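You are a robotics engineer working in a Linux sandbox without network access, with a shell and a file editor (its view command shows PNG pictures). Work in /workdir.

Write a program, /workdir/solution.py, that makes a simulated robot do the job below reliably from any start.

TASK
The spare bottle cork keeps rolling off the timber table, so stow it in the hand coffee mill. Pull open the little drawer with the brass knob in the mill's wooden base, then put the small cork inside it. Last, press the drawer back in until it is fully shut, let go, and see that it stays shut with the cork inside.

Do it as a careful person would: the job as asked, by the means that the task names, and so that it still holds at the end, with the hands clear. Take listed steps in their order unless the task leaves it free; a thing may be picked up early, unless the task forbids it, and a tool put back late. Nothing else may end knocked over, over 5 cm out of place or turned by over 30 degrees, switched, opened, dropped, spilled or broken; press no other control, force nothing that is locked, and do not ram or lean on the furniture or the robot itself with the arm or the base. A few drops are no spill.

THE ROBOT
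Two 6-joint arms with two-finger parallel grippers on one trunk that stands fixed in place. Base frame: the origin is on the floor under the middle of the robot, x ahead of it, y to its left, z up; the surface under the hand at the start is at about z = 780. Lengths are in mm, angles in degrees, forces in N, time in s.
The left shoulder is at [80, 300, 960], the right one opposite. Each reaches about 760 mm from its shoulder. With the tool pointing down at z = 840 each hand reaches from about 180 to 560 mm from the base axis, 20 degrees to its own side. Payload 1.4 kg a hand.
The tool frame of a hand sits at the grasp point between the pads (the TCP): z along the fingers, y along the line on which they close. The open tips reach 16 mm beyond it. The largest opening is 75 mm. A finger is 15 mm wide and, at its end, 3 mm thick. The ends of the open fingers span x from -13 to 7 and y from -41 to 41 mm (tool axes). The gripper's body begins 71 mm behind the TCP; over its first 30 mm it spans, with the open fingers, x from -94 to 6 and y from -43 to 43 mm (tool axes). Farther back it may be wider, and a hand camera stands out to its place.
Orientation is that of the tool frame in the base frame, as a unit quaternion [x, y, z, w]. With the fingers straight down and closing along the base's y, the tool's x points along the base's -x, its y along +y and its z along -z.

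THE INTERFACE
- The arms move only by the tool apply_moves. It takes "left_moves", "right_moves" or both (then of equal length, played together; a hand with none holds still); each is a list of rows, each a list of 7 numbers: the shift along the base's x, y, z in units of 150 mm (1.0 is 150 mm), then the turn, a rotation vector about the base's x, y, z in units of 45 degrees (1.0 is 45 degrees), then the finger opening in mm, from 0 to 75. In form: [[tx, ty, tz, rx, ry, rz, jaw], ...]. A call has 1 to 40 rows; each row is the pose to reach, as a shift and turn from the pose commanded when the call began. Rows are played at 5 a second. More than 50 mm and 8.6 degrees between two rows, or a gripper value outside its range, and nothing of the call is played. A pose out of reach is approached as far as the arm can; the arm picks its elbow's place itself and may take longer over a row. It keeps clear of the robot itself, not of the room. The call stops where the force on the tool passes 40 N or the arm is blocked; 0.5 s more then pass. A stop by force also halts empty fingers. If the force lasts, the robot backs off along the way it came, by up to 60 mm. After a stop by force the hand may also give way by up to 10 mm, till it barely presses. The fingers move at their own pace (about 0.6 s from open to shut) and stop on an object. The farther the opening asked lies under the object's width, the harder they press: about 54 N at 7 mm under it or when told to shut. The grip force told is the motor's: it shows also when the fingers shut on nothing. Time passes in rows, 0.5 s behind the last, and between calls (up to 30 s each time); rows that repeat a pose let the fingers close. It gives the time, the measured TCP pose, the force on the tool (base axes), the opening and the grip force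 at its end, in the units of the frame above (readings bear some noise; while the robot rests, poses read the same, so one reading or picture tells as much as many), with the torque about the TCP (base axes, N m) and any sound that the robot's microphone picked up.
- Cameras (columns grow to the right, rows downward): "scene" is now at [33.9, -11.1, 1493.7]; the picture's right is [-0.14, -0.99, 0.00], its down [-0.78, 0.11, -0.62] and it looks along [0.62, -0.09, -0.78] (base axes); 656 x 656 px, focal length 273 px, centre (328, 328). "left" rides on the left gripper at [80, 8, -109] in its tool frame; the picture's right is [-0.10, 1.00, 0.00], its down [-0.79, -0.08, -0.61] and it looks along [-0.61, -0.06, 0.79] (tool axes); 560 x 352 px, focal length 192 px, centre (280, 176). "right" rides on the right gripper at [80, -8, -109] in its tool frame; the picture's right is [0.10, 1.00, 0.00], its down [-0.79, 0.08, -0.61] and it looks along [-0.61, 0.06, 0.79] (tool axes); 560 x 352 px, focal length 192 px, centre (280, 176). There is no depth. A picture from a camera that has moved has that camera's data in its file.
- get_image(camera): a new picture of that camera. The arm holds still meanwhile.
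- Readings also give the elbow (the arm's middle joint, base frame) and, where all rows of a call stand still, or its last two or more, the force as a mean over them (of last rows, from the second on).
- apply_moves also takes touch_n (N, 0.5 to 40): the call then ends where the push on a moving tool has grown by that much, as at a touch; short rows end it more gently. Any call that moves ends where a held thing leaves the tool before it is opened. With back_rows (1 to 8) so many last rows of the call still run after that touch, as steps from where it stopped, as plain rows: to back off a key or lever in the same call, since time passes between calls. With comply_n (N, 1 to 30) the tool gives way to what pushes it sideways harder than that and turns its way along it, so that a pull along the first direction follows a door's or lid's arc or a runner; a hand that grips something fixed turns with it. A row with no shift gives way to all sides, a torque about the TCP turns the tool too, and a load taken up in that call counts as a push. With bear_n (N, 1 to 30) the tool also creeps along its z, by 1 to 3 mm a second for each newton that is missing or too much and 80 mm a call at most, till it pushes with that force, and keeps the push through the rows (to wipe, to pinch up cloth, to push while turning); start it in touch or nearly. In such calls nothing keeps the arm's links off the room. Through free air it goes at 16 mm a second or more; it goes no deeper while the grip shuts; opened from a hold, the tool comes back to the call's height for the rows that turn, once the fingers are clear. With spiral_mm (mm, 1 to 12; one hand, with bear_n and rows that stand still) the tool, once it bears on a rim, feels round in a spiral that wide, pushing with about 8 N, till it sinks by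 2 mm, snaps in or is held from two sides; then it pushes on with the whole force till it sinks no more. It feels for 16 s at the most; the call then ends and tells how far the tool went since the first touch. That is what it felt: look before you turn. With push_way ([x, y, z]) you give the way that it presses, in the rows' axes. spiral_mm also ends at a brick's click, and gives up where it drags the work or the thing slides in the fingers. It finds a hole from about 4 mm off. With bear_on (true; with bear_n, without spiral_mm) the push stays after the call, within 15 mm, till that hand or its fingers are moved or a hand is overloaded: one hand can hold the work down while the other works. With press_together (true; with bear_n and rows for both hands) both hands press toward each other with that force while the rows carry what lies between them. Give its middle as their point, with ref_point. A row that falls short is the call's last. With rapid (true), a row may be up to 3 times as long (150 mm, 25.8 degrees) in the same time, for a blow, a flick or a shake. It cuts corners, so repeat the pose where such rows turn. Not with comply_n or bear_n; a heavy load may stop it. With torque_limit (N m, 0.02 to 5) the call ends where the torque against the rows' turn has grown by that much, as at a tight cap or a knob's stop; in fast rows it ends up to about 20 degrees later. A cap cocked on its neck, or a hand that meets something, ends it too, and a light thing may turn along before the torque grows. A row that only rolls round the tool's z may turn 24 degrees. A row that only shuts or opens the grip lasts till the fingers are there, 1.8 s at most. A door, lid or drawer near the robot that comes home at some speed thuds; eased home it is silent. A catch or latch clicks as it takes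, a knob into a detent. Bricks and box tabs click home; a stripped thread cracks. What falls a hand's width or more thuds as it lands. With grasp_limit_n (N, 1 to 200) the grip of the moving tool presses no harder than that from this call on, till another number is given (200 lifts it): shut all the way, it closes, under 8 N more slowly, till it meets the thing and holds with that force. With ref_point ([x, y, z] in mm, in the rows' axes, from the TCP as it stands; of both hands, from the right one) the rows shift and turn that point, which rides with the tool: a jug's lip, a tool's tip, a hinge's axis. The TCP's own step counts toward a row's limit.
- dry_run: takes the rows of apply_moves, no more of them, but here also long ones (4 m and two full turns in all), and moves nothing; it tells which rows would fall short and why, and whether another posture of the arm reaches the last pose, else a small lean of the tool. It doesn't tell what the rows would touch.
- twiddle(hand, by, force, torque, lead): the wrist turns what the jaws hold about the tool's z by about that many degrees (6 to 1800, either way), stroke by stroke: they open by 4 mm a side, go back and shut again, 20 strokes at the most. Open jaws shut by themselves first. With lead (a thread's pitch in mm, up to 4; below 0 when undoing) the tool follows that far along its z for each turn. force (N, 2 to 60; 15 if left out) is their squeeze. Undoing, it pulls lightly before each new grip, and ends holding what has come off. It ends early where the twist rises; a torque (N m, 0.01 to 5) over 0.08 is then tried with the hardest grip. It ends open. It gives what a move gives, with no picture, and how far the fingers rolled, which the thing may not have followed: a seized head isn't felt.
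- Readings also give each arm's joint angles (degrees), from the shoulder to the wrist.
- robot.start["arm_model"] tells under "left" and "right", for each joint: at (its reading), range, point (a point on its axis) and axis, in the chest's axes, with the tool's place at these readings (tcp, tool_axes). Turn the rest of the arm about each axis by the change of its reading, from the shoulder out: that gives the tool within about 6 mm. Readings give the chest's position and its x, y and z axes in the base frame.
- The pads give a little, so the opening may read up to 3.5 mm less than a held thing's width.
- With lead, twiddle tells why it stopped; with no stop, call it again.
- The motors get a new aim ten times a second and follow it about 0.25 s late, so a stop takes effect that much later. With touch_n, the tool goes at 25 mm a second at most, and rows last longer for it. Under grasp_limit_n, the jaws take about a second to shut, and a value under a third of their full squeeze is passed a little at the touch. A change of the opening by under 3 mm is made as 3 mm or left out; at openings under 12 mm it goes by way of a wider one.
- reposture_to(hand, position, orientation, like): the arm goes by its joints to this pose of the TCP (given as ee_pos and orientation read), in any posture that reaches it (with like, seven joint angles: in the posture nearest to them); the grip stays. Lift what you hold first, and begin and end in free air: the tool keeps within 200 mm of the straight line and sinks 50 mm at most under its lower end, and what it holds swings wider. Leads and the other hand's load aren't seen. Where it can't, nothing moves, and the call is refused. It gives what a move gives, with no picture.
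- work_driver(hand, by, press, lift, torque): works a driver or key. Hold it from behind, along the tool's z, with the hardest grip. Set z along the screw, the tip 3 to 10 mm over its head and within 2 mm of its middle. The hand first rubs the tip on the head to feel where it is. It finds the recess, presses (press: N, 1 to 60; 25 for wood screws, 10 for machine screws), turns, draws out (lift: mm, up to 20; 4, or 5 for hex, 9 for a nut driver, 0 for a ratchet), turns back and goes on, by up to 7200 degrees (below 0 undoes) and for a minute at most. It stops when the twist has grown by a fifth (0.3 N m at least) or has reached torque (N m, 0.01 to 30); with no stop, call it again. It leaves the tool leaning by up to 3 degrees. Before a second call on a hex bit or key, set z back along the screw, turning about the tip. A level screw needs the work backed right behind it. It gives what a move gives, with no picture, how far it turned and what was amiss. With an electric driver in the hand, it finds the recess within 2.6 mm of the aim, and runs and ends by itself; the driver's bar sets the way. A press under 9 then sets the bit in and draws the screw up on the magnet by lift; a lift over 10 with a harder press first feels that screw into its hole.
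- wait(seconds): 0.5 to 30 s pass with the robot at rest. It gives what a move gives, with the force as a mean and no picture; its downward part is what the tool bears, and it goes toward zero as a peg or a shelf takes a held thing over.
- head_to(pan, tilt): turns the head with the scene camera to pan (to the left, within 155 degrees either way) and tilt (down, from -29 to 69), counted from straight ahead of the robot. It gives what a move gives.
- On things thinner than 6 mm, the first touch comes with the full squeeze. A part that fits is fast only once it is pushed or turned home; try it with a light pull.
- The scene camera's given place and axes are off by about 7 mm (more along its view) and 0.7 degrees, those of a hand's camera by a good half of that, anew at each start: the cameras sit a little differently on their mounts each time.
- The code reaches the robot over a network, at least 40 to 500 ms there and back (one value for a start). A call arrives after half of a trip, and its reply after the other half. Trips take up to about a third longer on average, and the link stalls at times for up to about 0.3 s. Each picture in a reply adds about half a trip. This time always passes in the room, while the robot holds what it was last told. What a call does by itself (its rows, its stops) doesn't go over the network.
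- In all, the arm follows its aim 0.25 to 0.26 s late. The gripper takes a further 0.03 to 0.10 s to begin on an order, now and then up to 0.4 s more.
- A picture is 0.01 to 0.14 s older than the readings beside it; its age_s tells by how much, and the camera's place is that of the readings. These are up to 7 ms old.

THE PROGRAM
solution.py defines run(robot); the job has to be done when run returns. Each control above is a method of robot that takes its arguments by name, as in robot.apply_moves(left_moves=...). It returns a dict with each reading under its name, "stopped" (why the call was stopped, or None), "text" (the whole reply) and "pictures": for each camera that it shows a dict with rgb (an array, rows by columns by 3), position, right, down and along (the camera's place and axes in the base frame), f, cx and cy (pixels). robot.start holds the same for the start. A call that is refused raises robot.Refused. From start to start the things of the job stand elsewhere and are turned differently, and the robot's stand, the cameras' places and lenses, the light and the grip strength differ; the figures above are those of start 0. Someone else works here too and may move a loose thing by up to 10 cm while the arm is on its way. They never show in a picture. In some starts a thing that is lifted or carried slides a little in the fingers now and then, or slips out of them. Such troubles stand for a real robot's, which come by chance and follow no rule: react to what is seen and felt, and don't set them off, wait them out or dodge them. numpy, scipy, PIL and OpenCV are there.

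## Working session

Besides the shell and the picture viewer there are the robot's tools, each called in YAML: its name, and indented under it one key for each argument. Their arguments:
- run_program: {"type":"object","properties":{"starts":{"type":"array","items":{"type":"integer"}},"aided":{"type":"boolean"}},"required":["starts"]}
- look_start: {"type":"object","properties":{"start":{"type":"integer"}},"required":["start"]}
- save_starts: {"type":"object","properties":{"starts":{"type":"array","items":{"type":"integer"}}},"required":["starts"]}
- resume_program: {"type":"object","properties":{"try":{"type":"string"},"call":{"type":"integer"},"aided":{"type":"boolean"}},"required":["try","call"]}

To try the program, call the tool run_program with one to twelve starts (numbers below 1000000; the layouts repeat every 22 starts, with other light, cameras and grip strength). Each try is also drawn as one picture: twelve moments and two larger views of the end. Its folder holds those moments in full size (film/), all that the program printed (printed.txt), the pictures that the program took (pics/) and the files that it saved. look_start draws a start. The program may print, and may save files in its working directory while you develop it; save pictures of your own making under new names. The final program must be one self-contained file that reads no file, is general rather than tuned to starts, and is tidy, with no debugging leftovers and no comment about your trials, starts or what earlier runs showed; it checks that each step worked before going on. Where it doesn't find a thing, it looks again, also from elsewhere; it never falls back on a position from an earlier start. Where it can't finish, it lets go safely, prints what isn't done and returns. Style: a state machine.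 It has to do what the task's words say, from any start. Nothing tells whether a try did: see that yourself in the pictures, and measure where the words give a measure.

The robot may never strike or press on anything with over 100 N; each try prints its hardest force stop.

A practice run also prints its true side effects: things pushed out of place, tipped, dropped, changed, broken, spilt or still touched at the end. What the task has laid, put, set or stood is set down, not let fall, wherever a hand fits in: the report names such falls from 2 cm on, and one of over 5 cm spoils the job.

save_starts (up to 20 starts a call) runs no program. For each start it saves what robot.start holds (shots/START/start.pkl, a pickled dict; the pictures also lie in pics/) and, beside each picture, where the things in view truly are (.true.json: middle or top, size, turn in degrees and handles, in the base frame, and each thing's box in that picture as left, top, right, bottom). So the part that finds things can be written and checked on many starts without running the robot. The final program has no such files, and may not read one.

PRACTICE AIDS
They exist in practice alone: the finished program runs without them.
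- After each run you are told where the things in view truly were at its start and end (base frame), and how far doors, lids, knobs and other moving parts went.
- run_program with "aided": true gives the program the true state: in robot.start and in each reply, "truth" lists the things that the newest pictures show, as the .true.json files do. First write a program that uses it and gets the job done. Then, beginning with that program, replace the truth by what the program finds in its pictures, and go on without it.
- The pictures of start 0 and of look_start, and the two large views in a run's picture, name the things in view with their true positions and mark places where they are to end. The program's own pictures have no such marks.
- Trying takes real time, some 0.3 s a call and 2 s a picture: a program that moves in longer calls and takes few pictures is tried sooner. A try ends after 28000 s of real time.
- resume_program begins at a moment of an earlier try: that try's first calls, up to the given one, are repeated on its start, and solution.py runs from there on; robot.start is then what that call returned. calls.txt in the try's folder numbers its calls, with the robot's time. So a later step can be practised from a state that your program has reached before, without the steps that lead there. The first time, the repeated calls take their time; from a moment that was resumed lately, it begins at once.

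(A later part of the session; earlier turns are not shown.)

run_program:
  starts: [13]

```text
start 13: the program ran to its end; ended at 175 s after 96 calls; force stops 0; side effects: none; picture: runs/009_start13/film.png
truly, at the start (base frame, mm): coffee mill drawer middle [630.0, 220.0, 818.0], slid to 0.0 (shut 0.0, open 85.0); cork middle [418.0, -53.0, 795.0], turned 108.0 degrees; coffee mill drawer top [630.0, 242.0, 798.0], turned 0.0 degrees; enamel mug middle [526.0, -295.0, 820.0], turned -104.0 degrees; juice jug middle [390.0, 228.0, 865.0], turned 90.0 degrees; enamel mug middle [411.0, -152.0, 820.0], turned -126.0 degrees; coffee mill grind screw middle [630.0, 197.0, 896.0], turned to -0.0 degrees (shut 0.0, open 120.0); orange half middle [708.0, -227.0, 804.0], turned 0.0 degrees; orange half middle [708.0, -151.0, 804.0], turned 0.0 degrees; enamel plate middle [730.0, -189.0, 789.0], turned 0.0 degrees; coffee mill crank middle [709.0, 250.0, 957.0], turned to -0.0 degrees (shut 0.0, open 360.0); orange half middle [774.0, -189.0, 804.0], turned 0.0 degrees
truly, at the end (base frame, mm): coffee mill drawer middle [630.0, 220.0, 818.0], slid to 0.0 (shut 0.0, open 85.0); juice jug middle [390.0, 228.0, 865.0], turned 90.0 degrees; enamel mug middle [526.0, -295.0, 820.0], turned -104.0 degrees
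truly, parts that move: coffee mill drawer slides from 0 (shut) to 85 (open) mm: 0 at the start, 0 to 85 on the way, 0 at the end; coffee mill grind screw turns from 0 (shut) to 120 (open) degrees: -0 at the start, -0 to -0 on the way, 0 at the end; coffee mill crank turns from 0 (shut) to 360 (open) degrees: -0 at the start, -0 to -0 on the way, -0 at the end; citrus press ram slides from 0 (shut) to 60 (open) mm: -0 at the start, -0 to -0 on the way, -0 at the end
 59.7 104.6   4.9]
   route room 19.0 19.0 50.0
fix 0.59 [-0.   2.6 -1.8  0.3 -0.3  0.3]
cork in drawer [(0.14, [68.0, -45.0, 37.0], 1), (0.13, [66.0, -38.0, 30.0], 1)]
== CHOOSE 111.4 21
== SHUT_DRAWER 111.4 21
   route room 49.0 21.0 21.0
   line err [ 1.4  1.1  4.4 -0.3 -0.2  0.1]
   line err [-0.2 -1.   2.4 -0.2 -0.5  0.1]
   line err [ 0.5  0.6  0.8  0.2 -0.   0. ]
fix 0.56 [ 2.3  0.4  0.1  0.6 -0.1  0. ]
   line err [-1.5 -0.7 -1.4  0.4  0.7 -0.3]
   line err [-0.7  0.9  2.2 -0.2 -0.2  0.2]
   line err [ 0.6  0.7  4.5 -0.1 -0.3  0.3]
   line err [-1.3 -1.  -5.   0.4  0.4 -0.2]
   line err [-2.1  1.7 -7.4  0.4  0.8  0.1]
   slide 0.4 strain 9.9 [ 1.5  0.   1.1 -0.9 -0.3 -1.2] [ 6.  -7.7 -1.4] 25.1 
   slide -0.4 strain 20.9 [ 1.6  0.   1.1 -1.3 -0.4 -1.7] [ 4.  -7.5 -1.4] 25.1 
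   slide 1.4 strain 29.5 [ 1.8  0.   0.8 -1.4 -0.4 -1.6] [ 3.3 -7.7 -1.2] 25.1 
   slide 12.1 strain 30.7 [ 2.   0.   0.5 -0.8  0.1 -0.7] [-7.3 -1.8  0.5] 25.1 
   slide 27.0 strain 28.2 [ 2.1  0.   0.7 -0.5  0.1 -0.1] [  5.  -10.2   0.2] 25.1 
   slide 39.1 strain 28.2 [ 2.1  0.   0.9 -0.5  0.2  0. ] [ 3.4 -8.9  0. ] 25.1 
   slide 51.9 strain 27.4 [ 2.   0.   0.9 -0.4  0.2  0.1] [ 2.1 -8.7 -0.1] 25.1 
   slide 66.9 strain 24.9 [ 1.5  0.   0.8 -0.5  0.1 -0. ] [ 6.4 -9.7 -0.2] 25.1 
   slide 78.7 strain 25.1 [ 1.6  0.   0.7 -0.4  0.1  0. ] [ 2.7 -8.4  1.1] 25.1 
   slide 83.8 strain 25.6 [ 1.3  0.   0.9 -0.8 -0.1 -0.5] [ 3.6 -7.9  0.3] 25.1 
   slide 83.3 strain 30.3 [ 1.3  0.   0.6 -1.  -0.1 -1.1] [-5.7 -2.7  1.3] 25.1 
   slide 82.9 strain 34.9 [ 1.4  0.   0.6 -1.  -0.1 -1.1] [-1.6 -8.2  0.6] 25.1 
   slide 82.9 strain 39.2 [ 1.6  0.   0.4 -1.  -0.1 -1.1] [-1.7 -8.6  0.1] 25.1 
   slide 82.6 strain 43.8 [ 1.5  0.   0.2 -1.3 -0.1 -1.3] [-5.8 -6.1  0.7] 25.1 
   slide 82.3 strain 48.3 [ 1.8  0.   0.4 -1.3  0.  -1.3] [-5.7 -8.6  0.8] 25.1 
   slide 81.9 strain 53.0 [ 2.   0.   0.4 -1.3 -0.1 -1.3] [ -2.2 -11.3   0.3] 25.1 
   slide 81.1 strain 57.9 [ 1.7  0.   0.2 -1.5 -0.  -1.5] [-8.6 -7.3  1.7] 25.1 
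   plan left vantage -3.3 [-18.8  14.3  83.9  -1.   -2.6   6.1] [ 34.2  40.1  79.8  26.8 140.8 -49.7]
   route room 17.0 17.0 54.0
drawer out 0.25 0.6444087843966068
fix 0.63 [-0.   1.3 -0.7 -0.5  0.7 -0.6]
== CHECK_SHUT 159.8 26
   plan left vantage -4.5 [-53.4  -7.5  88.3   3.8  -7.3   8.4] [ 36.3  43.2  81.4  21.9 148.5 -49.2]
   route room 54.0 54.0 54.0
drawer out -0.25 0.6742176915355366
fix 0.64 [-2.1  0.1  0.5  0.5 -0.8  0.2]
== RETIRE 166.0 28
   route room 52.0 52.0 65.0
```

```bash
cd /workdir && ls runs runs/009_start13 && cat runs/009_start13/printed.txt | cut -c1-200 | head -120 && wc -l src/*.py
```

```text
runs:
003_start10
005_start0
006_start0
006_start12
006_start17
006_start20
006_start3
006_start9
007_start13
009_start13

runs/009_start13:
calls.txt
film
film.png
log.pkl
pics
printed.txt
solution.py
left mount 0.842760755811895 [  76.5    9.2 -106.6]
right mount 0.8107619824411125 [  68.8  -13.2 -103.9]
== RAISE_ARMS 0.0 1
== SURVEY 9.4 1
   route room 65.0 65.0 65.0
   route room 65.0 65.0 65.0
mill [646.7 250.4 780. ] [  0.  -0. -90.]
cork candidates [(0.76, [413.0, -53.0], 1), (0.22, [868.0, 512.0], 0), (0.21, [259.0, -216.0], 0), (0.17, [1019.0, -164.0], 0)]
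clutter [(2, np.float64(19.0), [744.0, -194.0], 165), (2, np.float64(170.0), [404.0, 251.0], -92), (2, np.float64(80.0), [549.0, -290.0], -104), (2, np.float64(80.0), [433.0, -146.0], -128), (2, np.fl
   plan left knob_grasp 20.3 [55.2 20.5 -0.1 -0.2] [ 26.8  61.5  71.4   2.3 131.2 -69.9]
   plan right knob_grasp 19.7 [62.3 19.1 -2.3 -0.7] [ 38.8  80.   40.9  -3.9 105.6 105.3]
== CHOOSE 16.5 4
== OPEN_DRAWER 16.5 4
   plan left vantage -6.3 [-53.7   0.4  96.5  -1.    0.9   7.2] [ 34.2  39.8  78.5  29.7 139.3 -52.5]
   route room 65.0 52.0 56.0
drawer out -0.25 0.6243877552407698
fix 0.62 [23.5  4.4 -1.   3.1  2.9 -0.8]
   plan left knob_grasp 20.4 [52.5 23.1 -0.1 -0.3] [ 28.6  58.9  74.4   5.6 133.5 -63.9]
   route room 53.0 21.0 21.0
   line err [-1.3 -0.3  0.3  0.2  0.1  0.1]
fix 0.61 [-1.9 -4.1 -0.1  0.3 -0.8 -0.2]
   line err [-3.1  0.3 -1.   0.4  0.7  0.1]
   line err [ 2.4 -0.8  5.4 -0.3 -0.4  0.2]
   line err [ 1.3 -1.6  1.1 -0.4 -0.6 -0.2]
   line err [ 0.7  0.1  0.8 -0.2 -0.3  0. ]
   slide -0.0 strain 10.3 [-0.7 -0.  -1.   0.6  0.3  0.9] [-7.3  5.5  1.2] 24.9 
   slide -0.8 strain 21.2 [-0.5 -0.  -0.8  1.   0.4  1.6] [1.6 3.5 0.3] 24.9 
   slide 0.1 strain 30.7 [-1.1 -0.  -0.7  1.2  0.4  1.6] [-3.5 10.1  0.1] 24.9 
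   slide 10.4 strain 32.1 [-1.  -0.  -0.3  0.5  0.2  0.6] [5.1 3.2 0.2] 24.9 
   slide 23.1 strain 31.5 [-1.1 -0.  -0.7  0.2  0.1 -0. ] [-3.4  9.7 -0.1] 24.9 
   slide 36.0 strain 30.7 [-1.3 -0.  -0.6  0.2  0.1 -0.1] [-3.9  9.7  0.2] 24.9 
   slide 47.4 strain 31.3 [-1.5 -0.  -0.6  0.   0.2 -0. ] [-3.3 10.2  0.1] 24.9 
   slide 61.4 strain 29.6 [-1.5 -0.  -0.6  0.   0.2 -0.1] [-5.3 11.7  0.8] 24.9 
   slide 73.8 strain 29.2 [-1.7 -0.  -0.8  0.   0.2 -0.1] [-6.5 12.5  0.4] 24.9 
   slide 81.0 strain 27.4 [-1.9 -0.  -0.7  0.   0.3  0. ] [-6.2 11.8  0.6] 24.9 
   slide 82.8 strain 30.1 [-1.9 -0.  -1.   0.3  0.3  0.4] [-11.8  15.1   2.3] 24.9 
   plan left vantage -5.1 [-96.4  56.2  58.1  13.   -9.    7.7] [ 46.2  44.1  85.6  35.2 159.7 -35.1]
   route room 20.0 20.0 51.0
drawer out 84.5 0.512704018945603
fix 0.52 [-1.1 -2.1 -0.6  0.9 -1.5 -0.3]
== CHOOSE 66.2 12
== PICK_CORK 66.2 12
   plan left cork_grasp 25.5 [-72.9  59.8] [ 43.7  38.5  95.7  17.3  74.9 -23.2]
   plan left vantage 0.5 [-25.5  -8.8  17.8  -0.7  -6.6   5. ] [ 47.   17.9 109.   18.5  82.7 -18.1]
   route room 53.0 53.0 64.0
cork seen [(0.55, [31.7, -15.7, -4.2], 1)] [413.  -52.9 795. ]
   plan left cork_grasp 24.2 [-98.2  54.5] [ 39.   49.3  77.5  31.5  59.  -51.3]
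   route room 64.0 22.0 33.0
   line err [-1.8  0.8 -2.9  0.4  0.1  0.1]
   line err [-1.3  0.5  0.3  0.2  0.1  0.2]
cork seen [(0.5, [-12.7, 5.4, 1.4], 1)] [444.7 -68.6 790.8]
   line err [ 0.3 -0.1  0.7 -0.1 -0.2 -0.1]
cork seen [(0.58, [1.1, -1.2, 0.3], 1)] [432.  -63.2 792.2]
   line err [ 0.3 -0.3  2.7 -0.3 -0.2  0.1]
   line err [ 0.4  0.3  2.8 -0.1 -0.1 -0.2]
   line err [-0.5 -0.5 -2.5  0.   0.2 -0.1]
   line err [-1.2  1.6 -2.7  0.5  0.3  0.2]
   line err [ 0.2 -0.6 -0.2 -0.2  0.1 -0.3]
== CHOOSE 93.2 16
== STOW_CORK 93.2 16
   plan left stowing 2.1 [ 26.5   0.8 -70.4  99.   -6.7] [17.7 64.3 41.8 47.1 97.6 -1. ]
   route room 28.0 20.0 20.0
fix 0.53 [-2.3 -3.8  1.3  0.2  0.1  0.4]
   line err [-0.1 -0.4  0.9  0.2  0.  -0.1]
   line err [-3.4  0.3 -2.   0.5  0.8 -0.1]
   line err [-1.4  0.1 -0.2 -0.2  0.1 -0.2]
== LOOK_IN_DRAWER 108.9 18
   plan left vantage 0.2 [-19.5 -30.9  35.5   3.4  -1.5   2. ] [ 24.1  48.6  46.2  59.7 104.6   4.9]
   route room 19.0 19.0 50.0
fix 0.59 [-0.   2.6 -1.8  0.3 -0.3  0.3]
cork in drawer [(0.14, [68.0, -45.0, 37.0], 1), (0.13, [66.0, -38.0, 30.0], 1)]
== CHOOSE 111.4 21
== SHUT_DRAWER 111.4 21
   route room 49.0 21.0 21.0
   line err [ 1.4  1.1  4.4 -0.3 -0.2  0.1]
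   line err [-0.2 -1.   2.4 -0.2 -0.5  0.1]
   line err [ 0.5  0.6  0.8  0.2 -0.   0. ]
fix 0.56 [ 2.3  0.4  0.1  0.6 -0.1  0. ]
   line err [-1.5 -0.7 -1.4  0.4  0.7 -0.3]
   line err [-0.7  0.9  2.2 -0.2 -0.2  0.2]
   line err [ 0.6  0.7  4.5 -0.1 -0.3  0.3]
   line err [-1.3 -1.  -5.   0.4  0.4 -0.2]
   line err [-2.1  1.7 -7.4  0.4  0.8  0.1]
   slide 0.4 strain 9.9 [ 1.5  0.   1.1 -0.9 -0.3 -1.2] [ 6.  -7.7 -1.4] 25.1 
   slide -0.4 strain 20.9 [ 1.6  0.   1.1 -1.3 -0.4 -1.7] [ 4.  -7.5 -1.4] 25.1 
   slide 1.4 strain 29.5 [ 1.8  0.   0.8 -1.4 -0.4 -1.6] [ 3.3 -7.7 -1.2] 25.1 
   slide 12.1 strain 30.7 [ 2.   0.   0.5 -0.8  0.1 -0.7] [-7.3 -1.8  0.5] 25.1 
   slide 27.0 strain 28.2 [ 2.1  0.   0.7 -0.5  0.1 -0.1] [  5.  -10.2   0.2] 25.1 
   slide 39.1 strain 28.2 [ 2.1  0.   0.9 -0.5  0.2  0. ] [ 3.4 -8.9  0. ] 25.1 
   slide 51.9 strain 27.4 [ 2.   0.   0.9 -0.4  0.2  0.1] [ 2.1 -8.7 -0.1] 25.1 
   slide 66.9 strain 24.9 [ 1.5  0.   0.8 -0.5  0.1 -0. ] [ 6.4 -9.7 -0.2] 25.1 
   slide 78.7 strain 25.1 [ 1.6  0.   0.7 -0.4  0.1  0. ] [ 2.7 -8.4  1.1] 25.1 
   slide 83.8 strain 25.6 [ 1.3  0.   0.9 -0.8 -0.1 -0.5] [ 3.6 -7.9  0.3] 25.1 
   slide 83.3 strain 30.3 [ 1.3  0.   0.6 -1.  -0.1 -1.1] [-5.7 -2.7  1.3] 25.1 
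   slide 82.9 strain 34.9 [ 1.4  0.   0.6 -1.  -0.1 -1.1] [-1.6 -8.2  0.6] 25.1 
   slide 82.9 strain 39.2 [ 1.6  0.   0.4 -1.  -0.1 -1.1] [-1.7 -8.6  0.1] 25.1 
   slide 82.6 strain 43.8 [ 1.5  0.   0.2 -1.3 -0.1 -1.3] [-5.8 -6.1  0.7] 25.1 
   slide 82.3 strain 48.3 [ 1.8  0.   0.4 -1.3  0.  -1.3] [-5.7 -8.6  0.8] 25.1 
   slide 81.9 strain 53.0 [ 2.   0.   0.4 -1.3 -0.1 -1.3] [ -2.2 -11.3   0.3] 25.1 
   slide 81.1 strain 57.9 [ 1.7  0.   0.2 -1.5 -0.  -1.5] [-8.6 -7.3  1.7] 25.1 
   plan left vantage -3.3 [-18.8  14.3  83.9  -1.   -2.6   6.1] [ 34.2  40.1  79.8  26.8 140.8 -49.7]
   route room 17.0 17.0 54.0
drawer out 0.25 0.6444087843966068
fix 0.63 [-0.   1.3 -0.7 -0.5  0.7 -0.6]
== CHECK_SHUT 159.8 26
   plan left vantage -4.5 [-53.4  -7.5  88.3   3.8  -7.3   8.4] [ 36.3  43.2  81.4  21.9 148.5 -49.2]
   route room 54.0 54.0 54.0
drawer out -0.25 0.6742176915355366
fix 0.64 [-2.1  0.1  0.5  0.5 -0.8  0.2]
== RETIRE 166.0 28
   route room 52.0 52.0 65.0
  168 src/a_kin.py
   84 src/b_geo.py
   85 src/c_models.py
  111 src/d_vis.py
   92 src/e_hand.py
  226 src/f_find.py
  204 src/g_arm.py
  154 src/h_plan.py
  380 src/i_job.py
 1504 total
```

```bash
cd /workdir && cat src/i_job.py
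```

```text
class State(Enum):
    RAISE_ARMS = auto()
    SURVEY = auto()
    CHOOSE = auto()
    SEEK_CORK = auto()
    OPEN_DRAWER = auto()
    PICK_CORK = auto()
    SET_CORK_DOWN = auto()
    STOW_CORK = auto()
    LOOK_IN_DRAWER = auto()
    SHUT_DRAWER = auto()
    CHECK_SHUT = auto()
    RECOVER = auto()
    GIVE_UP = auto()
    RETIRE = auto()
    END = auto()


class Job:
    """The state machine: each state is the method of its name, which returns the next state."""

    PARK = [10.0, 75.0, 70.0, 90.0, 0.0]
    VISITS = 8

    def __init__(self, robot):
        self.link, self.scene, self.rng = Link(robot), Scene(), np.random.default_rng(0)
        self.arms = [Arm(self.link, side) for side in ("left", "right")]
        self.plan = {arm: Planner(arm, self.scene) for arm in self.arms}
        self.pans = cycle(robot.start["head pan, tilt"][0] + np.array([0, -45, 45, -95, 95]))
        self.worker = self.knob_grasp = self.bare_table = None
        self.hunches, self.tried = [], []
        self.released_in_drawer = self.stowed = self.shut = False
        self.visits = Counter()

    def run(self):
        state = State.RAISE_ARMS
        while state is not State.END:
            self.visits[state] += 1
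            if state is not State.CHOOSE and self.visits[state] > self.VISITS:
                state = State.GIVE_UP
            print('==', state.name, self.link.readings['time_s'], round(time.process_time()))  #DEV
            try:
                state = getattr(self, state.name.lower())()
            except (Setback, self.link.robot.Refused) as trouble:
                print(f"{state.name.lower()}: {trouble}")
                state = {State.GIVE_UP: State.RETIRE, State.RETIRE: State.END}.get(state, State.RECOVER)
        if not self.stowed:
            print("Not done: the cork is not in the drawer.")
        if not self.shut and (self.stowed or self.scene.out > SHUT):
            print("Not done: the drawer is not seen to be shut.")

    # Looking with the head

    def park(self, arm, turret=45.0):
        goal = np.array([-turret, *self.PARK])
        if np.abs(goal - arm.joints).max() > 4:
            arm.follow(self.plan[arm].route(goal, 40.0))

    def overview(self, pan):
        """A head picture, pieced together from several where a parked arm hides part of the table."""
        self.link.call("head_to", pan=float(np.clip(pan, -150, 150)), tilt=55.0)
        places = grid(np.arange(-800, 930, 8), np.arange(-1160, 1160, 8), [TABLE_Z])
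        reach = np.min([np.linalg.norm((places - arm.model.base)[:, :2], axis=1) for arm in self.arms], axis=0)
        places = places[(reach < 860) & (Thing(STAND).distance(places) > 20)]
        eye = turn(pan * UP) @ [30, 0, 1490]
        wanted = places[np.linalg.norm(places - turn(pan * UP) @ [580, 0, TABLE_Z], axis=1) < 360][::7]
        data = seen = None
        for _ in range(3):
            hidden = np.zeros(len(wanted), bool)
            for arm in self.arms:
                covers = {turret: ~arm.clear_of(unit(wanted - eye), eye, [-turret, *self.PARK])
                          for turret in (45, 20, 0, -30, 70, 100)}
                turret = min(covers, key=lambda turret: covers[turret].sum() + 0.5 * abs(turret - 45))
                hidden |= covers[turret]
                self.park(arm, turret)
            fresh = self.link.picture("scene")
            picture = Picture(fresh)
            rays = picture.rays(np.indices(picture.free.shape)[::-1].transpose(1, 2, 0))
            clear = np.all([arm.clear_of(rays, picture.eye, arm.joints) for arm in self.arms], axis=0)
            if data is None:
                data, seen = dict(fresh), clear
            data["rgb"], seen = np.where((clear & ~seen)[..., None], fresh["rgb"], data["rgb"]), seen | clear
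            wanted = wanted[hidden]
            if len(wanted) < 30:
                break
        picture = Picture(data)
        picture.free = seen.astype(np.float32)
        return Overview(picture, places)

    def study_table(self, overview):
        """Notes the crockery and the likeliest places of the cork."""
        scene, picture = self.scene, overview.picture
        last_seen, scene.clutter, scene.cork = scene.cork, [], None
        scene.clutter = overview.crockery(scene.things())
        found = CorkFinder(picture, scene.things(), apply(scene.mill, [200, 0, 0])).find(520, 0)
        print('cork candidates', [(round(float(s), 2), f[:2, 3].round().tolist(), round(f[2, 2])) for s, f in found[:4]])  #DEV
        self.hunches = [frame for score, frame in found if score > 0.22 and self.worth_a_look(frame[:3, 3])][:3]
        if last_seen is not None:
            self.hunches.insert(1, last_seen)
        scene.cork = self.hunches.pop(0) if self.hunches else None
        feet = np.vstack([apply(thing.frame, ring(40, 0)) for thing in scene.things(cork=False)[1:]])
        hull, places = cv2.convexHull(feet[:, :2].astype(np.float32)), overview.frames[::7, :3, 3]
        places = places[[cv2.pointPolygonTest(hull, (x, y), False) > 0 for x, y, _ in places.tolist()]]
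        self.bare_table = places[np.min([thing.distance(places) for thing in scene.things(cork=False)], axis=0) > 15]
        print('clutter', [(len(t.solids), t.solids[0].length, t.frame[:2, 3].round().tolist(), round(turn_of(t.frame[:3, :3])[2])) for t in scene.clutter])  #DEV
        note('scene', picture, scene, 0, scene.cork)  #DEV

    def worth_a_look(self, place):
        reach = min(np.linalg.norm((place - arm.model.base)[:2]) for arm in self.arms)
        return reach < 680 and all(np.linalg.norm((place - other)[:2]) > 50 for other in self.tried)

    # Looking with a hand

    def mill_view(self, arm, near):
        """Takes the hand near a pose, finds its true place by the mill and measures how far the drawer is out."""
        scene, known = self.scene, len(arm.model.postures) > 0
        corners = grid([-60, 60], [-60, 60], [8, 89])
        marks = apply(scene.mill, [[0, 0, 240], *corners, *grid([70 + scene.out, 96 + scene.out], [-50, 50], [48])])
        for margin in (30, 45, 60) if known else (50, 60, 75):
            self.plan[arm].travel(self.plan[arm].vantage(backed(near, margin), marks, margin), margin)
            picture = arm.look()
            score = register(picture, Thing(MILL, scene.mill), (6, 1.6) if known and margin < 40 else (10, 3.2), self.rng)
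            note('mill', picture, scene, score)  #DEV
            if score > 0.36:
                out, score = measure_drawer(picture, scene.mill)
                print('drawer out', out, score)  #DEV
                if score > 0.22:
                    scene.out = out
                    return self.locate(arm, picture, (2, 0.6))
        raise Setback(f"the {arm.side} hand's camera does not make out the mill")

    def locate(self, arm, picture, doubt=(4, 1.0)):
        score = register(picture, self.scene.whole_mill(), doubt, self.rng)
        seen = picture.frame @ np.linalg.inv(arm.mount)
        print('fix', round(score, 2), step_between(arm.tool, seen))  #DEV
        note('fix', picture, self.scene, score)  #DEV
        if score < 0.33:
            raise Setback(f"the mill is not where the {arm.side} hand expects it")
        arm.model.learn(arm.joints, seen, self.scene.mill[:3, 3])

    def spot_cork(self, arm, near, radius):
        picture = arm.look()
        in_front = [thing for thing in self.scene.things(cork=False) if not thing.hides(near[None] + 300 * unit(near - picture.eye), near)[0]]
        found = CorkFinder(picture, in_front, near).find(radius, 6)
        print('cork seen', [(round(float(s), 2), (f[:3, 3] - near).round(1).tolist(), round(f[2, 2])) for s, f in found[:1]], near)  #DEV
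        note('cork', picture, self.scene, *(found[0] if found else [0]), near=near, radius=radius)  #DEV
        return found[0][1] if found and found[0][0] > 0.22 else None

    def picker(self):
        """The arm that is to take the cork, and its grasp."""
        offers = []
        for arm in sorted(self.arms, key=lambda arm: arm is not self.worker):
            merit, grasp = self.plan[arm].cork_grasp(self.scene.cork)
            offers.append((merit, arm, grasp))
            if merit > 10:
                break
        return max(offers, key=lambda offer: offer[0] + 4 * (offer[1] is self.worker))

    def make_room_for(self, arm, jaw):
        for other in self.arms:
            if other is not arm:
                self.park(other)
        arm.jaw = jaw

    def drawer_clearance(self, places):
        """How far places lie from all that the drawer and the hand on its knob sweep."""
        outs, hand = np.linspace(0, TRAVEL, 6), hand_balls(KNOB_JAW)
        tools = shifted(self.knob_grasp, np.outer(outs, self.scene.axis))
        balls = np.linalg.norm(places[:, None, None] - placed(tools, hand[:, :3]), axis=-1) - hand[:, 3]
        drawers = [Thing(drawer_solids(out), self.scene.mill).distance(places) for out in outs]
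        return np.minimum(balls.min((1, 2)), np.min(drawers, axis=0))

    def work_drawer(self, goal, firmness):
        """Takes the knob, slides the drawer to the goal, lets go and measures where it is."""
        arm, scene = self.worker, self.scene
        grasp = shifted(self.knob_grasp, scene.out * scene.axis)
        self.plan[arm].travel(backed(grasp, 40), 22)
        arm.line(backed(grasp, 32), 2.5)
        self.locate(arm, arm.look())
        arm.way_out = backed(grasp, 40)
        arm.line(grasp, 1.5, 8)
        if not 19 < arm.grip(0, grasp_limit_n=200) < 28:
            raise Setback("the fingers missed the knob")
        way = scene.axis * np.sign(goal - scene.out)
        gone = arm.slide(way, abs(goal - scene.out), firmness)
        scene.out = np.clip(scene.out + gone * way @ scene.axis, 0, TRAVEL)
        arm.withdraw(KNOB_JAW)
        self.mill_view(arm, arm.tool)

    # States

    def raise_arms(self):
        for arm in self.arms:
            arm.rise(1050)
            arm.follow([np.array([arm.joints[0], *self.PARK])])
        return State.SURVEY

    def survey(self):
        pan = next(self.pans)
        overview = self.overview(pan)
        mill = overview.mill()
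        if mill is None:
            return State.SURVEY
        x, y, _ = apply(mill, [200, 0, 0])
        front = np.degrees(np.arctan2(y, x))
        if abs(front - pan) > 15:
            overview = self.overview(front)
            mill = overview.mill()
            if mill is None:
                return State.SURVEY
        self.scene.mill, self.pans = mill, cycle(front + np.array([0, -25, 25]))
        print('mill', mill[:3, 3], turn_of(mill[:3, :3]))  #DEV
        self.study_table(overview)
        grasps = {arm: self.plan[arm].knob_grasp() for arm in self.arms}
        self.worker = max(grasps, key=lambda arm: grasps[arm][0] - 0.1 * np.linalg.norm(apply(mill, KNOB) - arm.model.base))
        merit, self.knob_grasp = grasps[self.worker]
        if merit < -3:
            print("No hand has room to work the drawer.")
            return State.GIVE_UP
        return State.CHOOSE

    def choose(self):
        scene = self.scene
        if scene.mill is None:
            return State.RAISE_ARMS
        if self.stowed:
            return State.SHUT_DRAWER
        if any(arm.held is not None for arm in self.arms):
            return State.STOW_CORK if self.worker.held is not None and scene.out > OPEN else State.SET_CORK_DOWN
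        if self.released_in_drawer:
            return State.LOOK_IN_DRAWER
        if scene.cork is None:
            return State.SEEK_CORK
        if scene.out < OPEN and self.drawer_clearance(scene.cork[None, :3, 3] + 8 * UP)[0] > 28:
            return State.OPEN_DRAWER
        return State.PICK_CORK

    def seek_cork(self):
        if self.hunches:
            self.scene.cork = self.hunches.pop(0)
            return State.PICK_CORK
        overview = self.overview(next(self.pans))
        self.study_table(overview)
        if self.scene.cork is None:
            places = self.bare_table + 15 * UP
            hidden = np.any([thing.hides(places, overview.picture.eye) for thing in self.scene.things()], axis=0)
            self.hunches = [pose(np.eye(3), place) for place in places[hidden] if self.worth_a_look(place)][:1]
        return State.CHOOSE

    def open_drawer(self):
        self.make_room_for(self.worker, KNOB_JAW)
        self.mill_view(self.worker, self.knob_grasp)
        self.knob_grasp = self.plan[self.worker].knob_grasp()[1]
        self.work_drawer(TRAVEL - 2, 15)
        return State.CHOOSE

    def pick_cork(self):
        scene = self.scene
        merit, arm, grasp = self.picker()
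        plan = self.plan[arm]
        self.make_room_for(arm, CORK_JAW)
        if not len(arm.model.postures):
            self.mill_view(arm, arm.facing(apply(scene.mill, KNOB), 110))
        plan.travel(plan.vantage(backed(grasp, 75), scene.cork[:3, 3] + np.vstack([0 * UP, ring(30, 0)]), 35))
        cork = self.spot_cork(arm, scene.cork[:3, 3], 130)
        if cork is None:
            self.tried.append(scene.cork[:3, 3])
            scene.cork = None
            return State.CHOOSE
        scene.cork, self.hunches, self.tried = cork, [], []
        merit, taker, grasp = self.picker()
        if taker is not arm:
            return State.CHOOSE
        if merit < -8:
            raise Setback("no hand has room to take the cork")
        plan.travel(backed(grasp, 45), 22)
        arm.way_out = backed(grasp, 60)
        for back in (30, 0):
            arm.line(backed(grasp, back), 2.0, 10)
            cork = self.spot_cork(arm, scene.cork[:3, 3], 25)
            if cork is None or abs(cork[:3, 2] @ scene.cork[:3, 2]) < 0.8:
                raise Setback("the cork is no longer where it was")
            grasp, scene.cork = shifted(grasp, cork[:3, 3] - scene.cork[:3, 3]), cork
        arm.line(grasp, 1.5, 8)
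        if not 13 < arm.grip(0, grasp_limit_n=25) < 35:
            raise Setback("the fingers missed the cork")
        arm.hold(scene.cork)
        scene.cork = None
        arm.line(shifted(arm.tool, 35 * UP))
        return State.CHOOSE

    def set_cork_down(self):
        arm = next(arm for arm in self.arms if arm.held is not None)
        places = self.bare_table
        places = places[np.min([thing.distance(places) for thing in self.scene.things()], axis=0) > 50]
        places = np.vstack([places[self.drawer_clearance(places + 23 * UP) > 45], apply(self.scene.mill, [[250, 0, 0]])])
        merit, tool = self.plan[arm].set_down(self.plan[self.worker], places)
        if merit < 0:
            raise Setback("there is no free place for the cork")
        self.put_down(arm, tool)
        return State.CHOOSE

    def put_down(self, arm, tool):
        self.plan[arm].travel(shifted(tool, 30 * UP), 22)
        arm.way_out = backed(tool, 60)
        arm.line(shifted(tool, 6 * UP), 1.5, 8)
        arm.line(shifted(tool, -3 * UP), stride=3)
        self.scene.cork = tool @ arm.held
        arm.withdraw(CORK_JAW)

    def stow_cork(self):
        arm, plan = self.worker, self.plan[self.worker]
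        merit, tool = plan.stowing()
        if merit < -5:
            raise Setback("the hand has no room in the drawer")
        plan.travel(backed(tool, STOW_BACK), 25)
        self.locate(arm, arm.look())
        arm.way_out = backed(tool, STOW_BACK)
        arm.line(backed(tool, 60), 2.5, 10)
        arm.line(tool, 2.0, 8)
        arm.check_hold()
        self.released_in_drawer, self.scene.cork = True, tool @ arm.held
        arm.withdraw(arm.gap + STOW_JAW - 20)
        return State.LOOK_IN_DRAWER

    def look_in_drawer(self):
        arm, plan, scene = self.worker, self.plan[self.worker], self.scene
        arm.jaw, place, scene.cork = KNOB_JAW, scene.cork[:3, 3], None
        plan.travel(plan.vantage(arm.tool, place + np.vstack([0 * UP, ring(35, 0)]), 22), 22)
        picture = arm.look()
        self.locate(arm, picture)
        found = CorkFinder(picture, [], place).find(50, 3, TABLE_Z + FLOOR)
        print('cork in drawer', [(round(float(s), 2), apply(np.linalg.inv(scene.mill), f[:3, 3]).round().tolist(), round(f[2, 2])) for s, f in found[:2]])  #DEV
        note('drawer', picture, scene, *found[0], near=place)  #DEV
        self.stowed = True
        return State.CHOOSE

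    def shut_drawer(self):
        self.make_room_for(self.worker, KNOB_JAW)
        self.work_drawer(-8, 10 + 20 * self.visits[State.SHUT_DRAWER])
        return State.CHECK_SHUT if self.scene.out < SHUT else State.SHUT_DRAWER

    def check_shut(self):
        self.link.call("wait", seconds=2.0)
        self.mill_view(self.worker, self.knob_grasp)
        self.shut = self.scene.out < SHUT
        return State.RETIRE if self.shut else State.SHUT_DRAWER

    def recover(self):
        for arm in self.arms:
            if arm.held is not None and arm.grip(0) < 10:
                self.scene.cork = pose(np.eye(3), [*apply(arm.tool, CORK_PAD)[:2], TABLE_Z + 15])
                arm.withdraw(STOW_JAW)
                self.hunches, self.tried = [], []
                self.study_table(self.overview(next(self.pans)))
            elif arm.held is not None:
                arm.back_out()
            elif arm.way_out is not None:
                arm.withdraw(max(arm.gap + 12, STOW_JAW) if arm.jaw == 0 else arm.jaw)
        return State.CHOOSE

    def give_up(self):
        for arm in self.arms:
            if arm.held is not None:
                arm.back_out()
                self.put_down(arm, arm.taken)
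            elif arm.way_out is not None:
                arm.withdraw(KNOB_JAW)
        return State.RETIRE

    def retire(self):
        for arm in self.arms:
            self.park(arm)
        return State.END


def run(robot):
    Job(robot).run()
```

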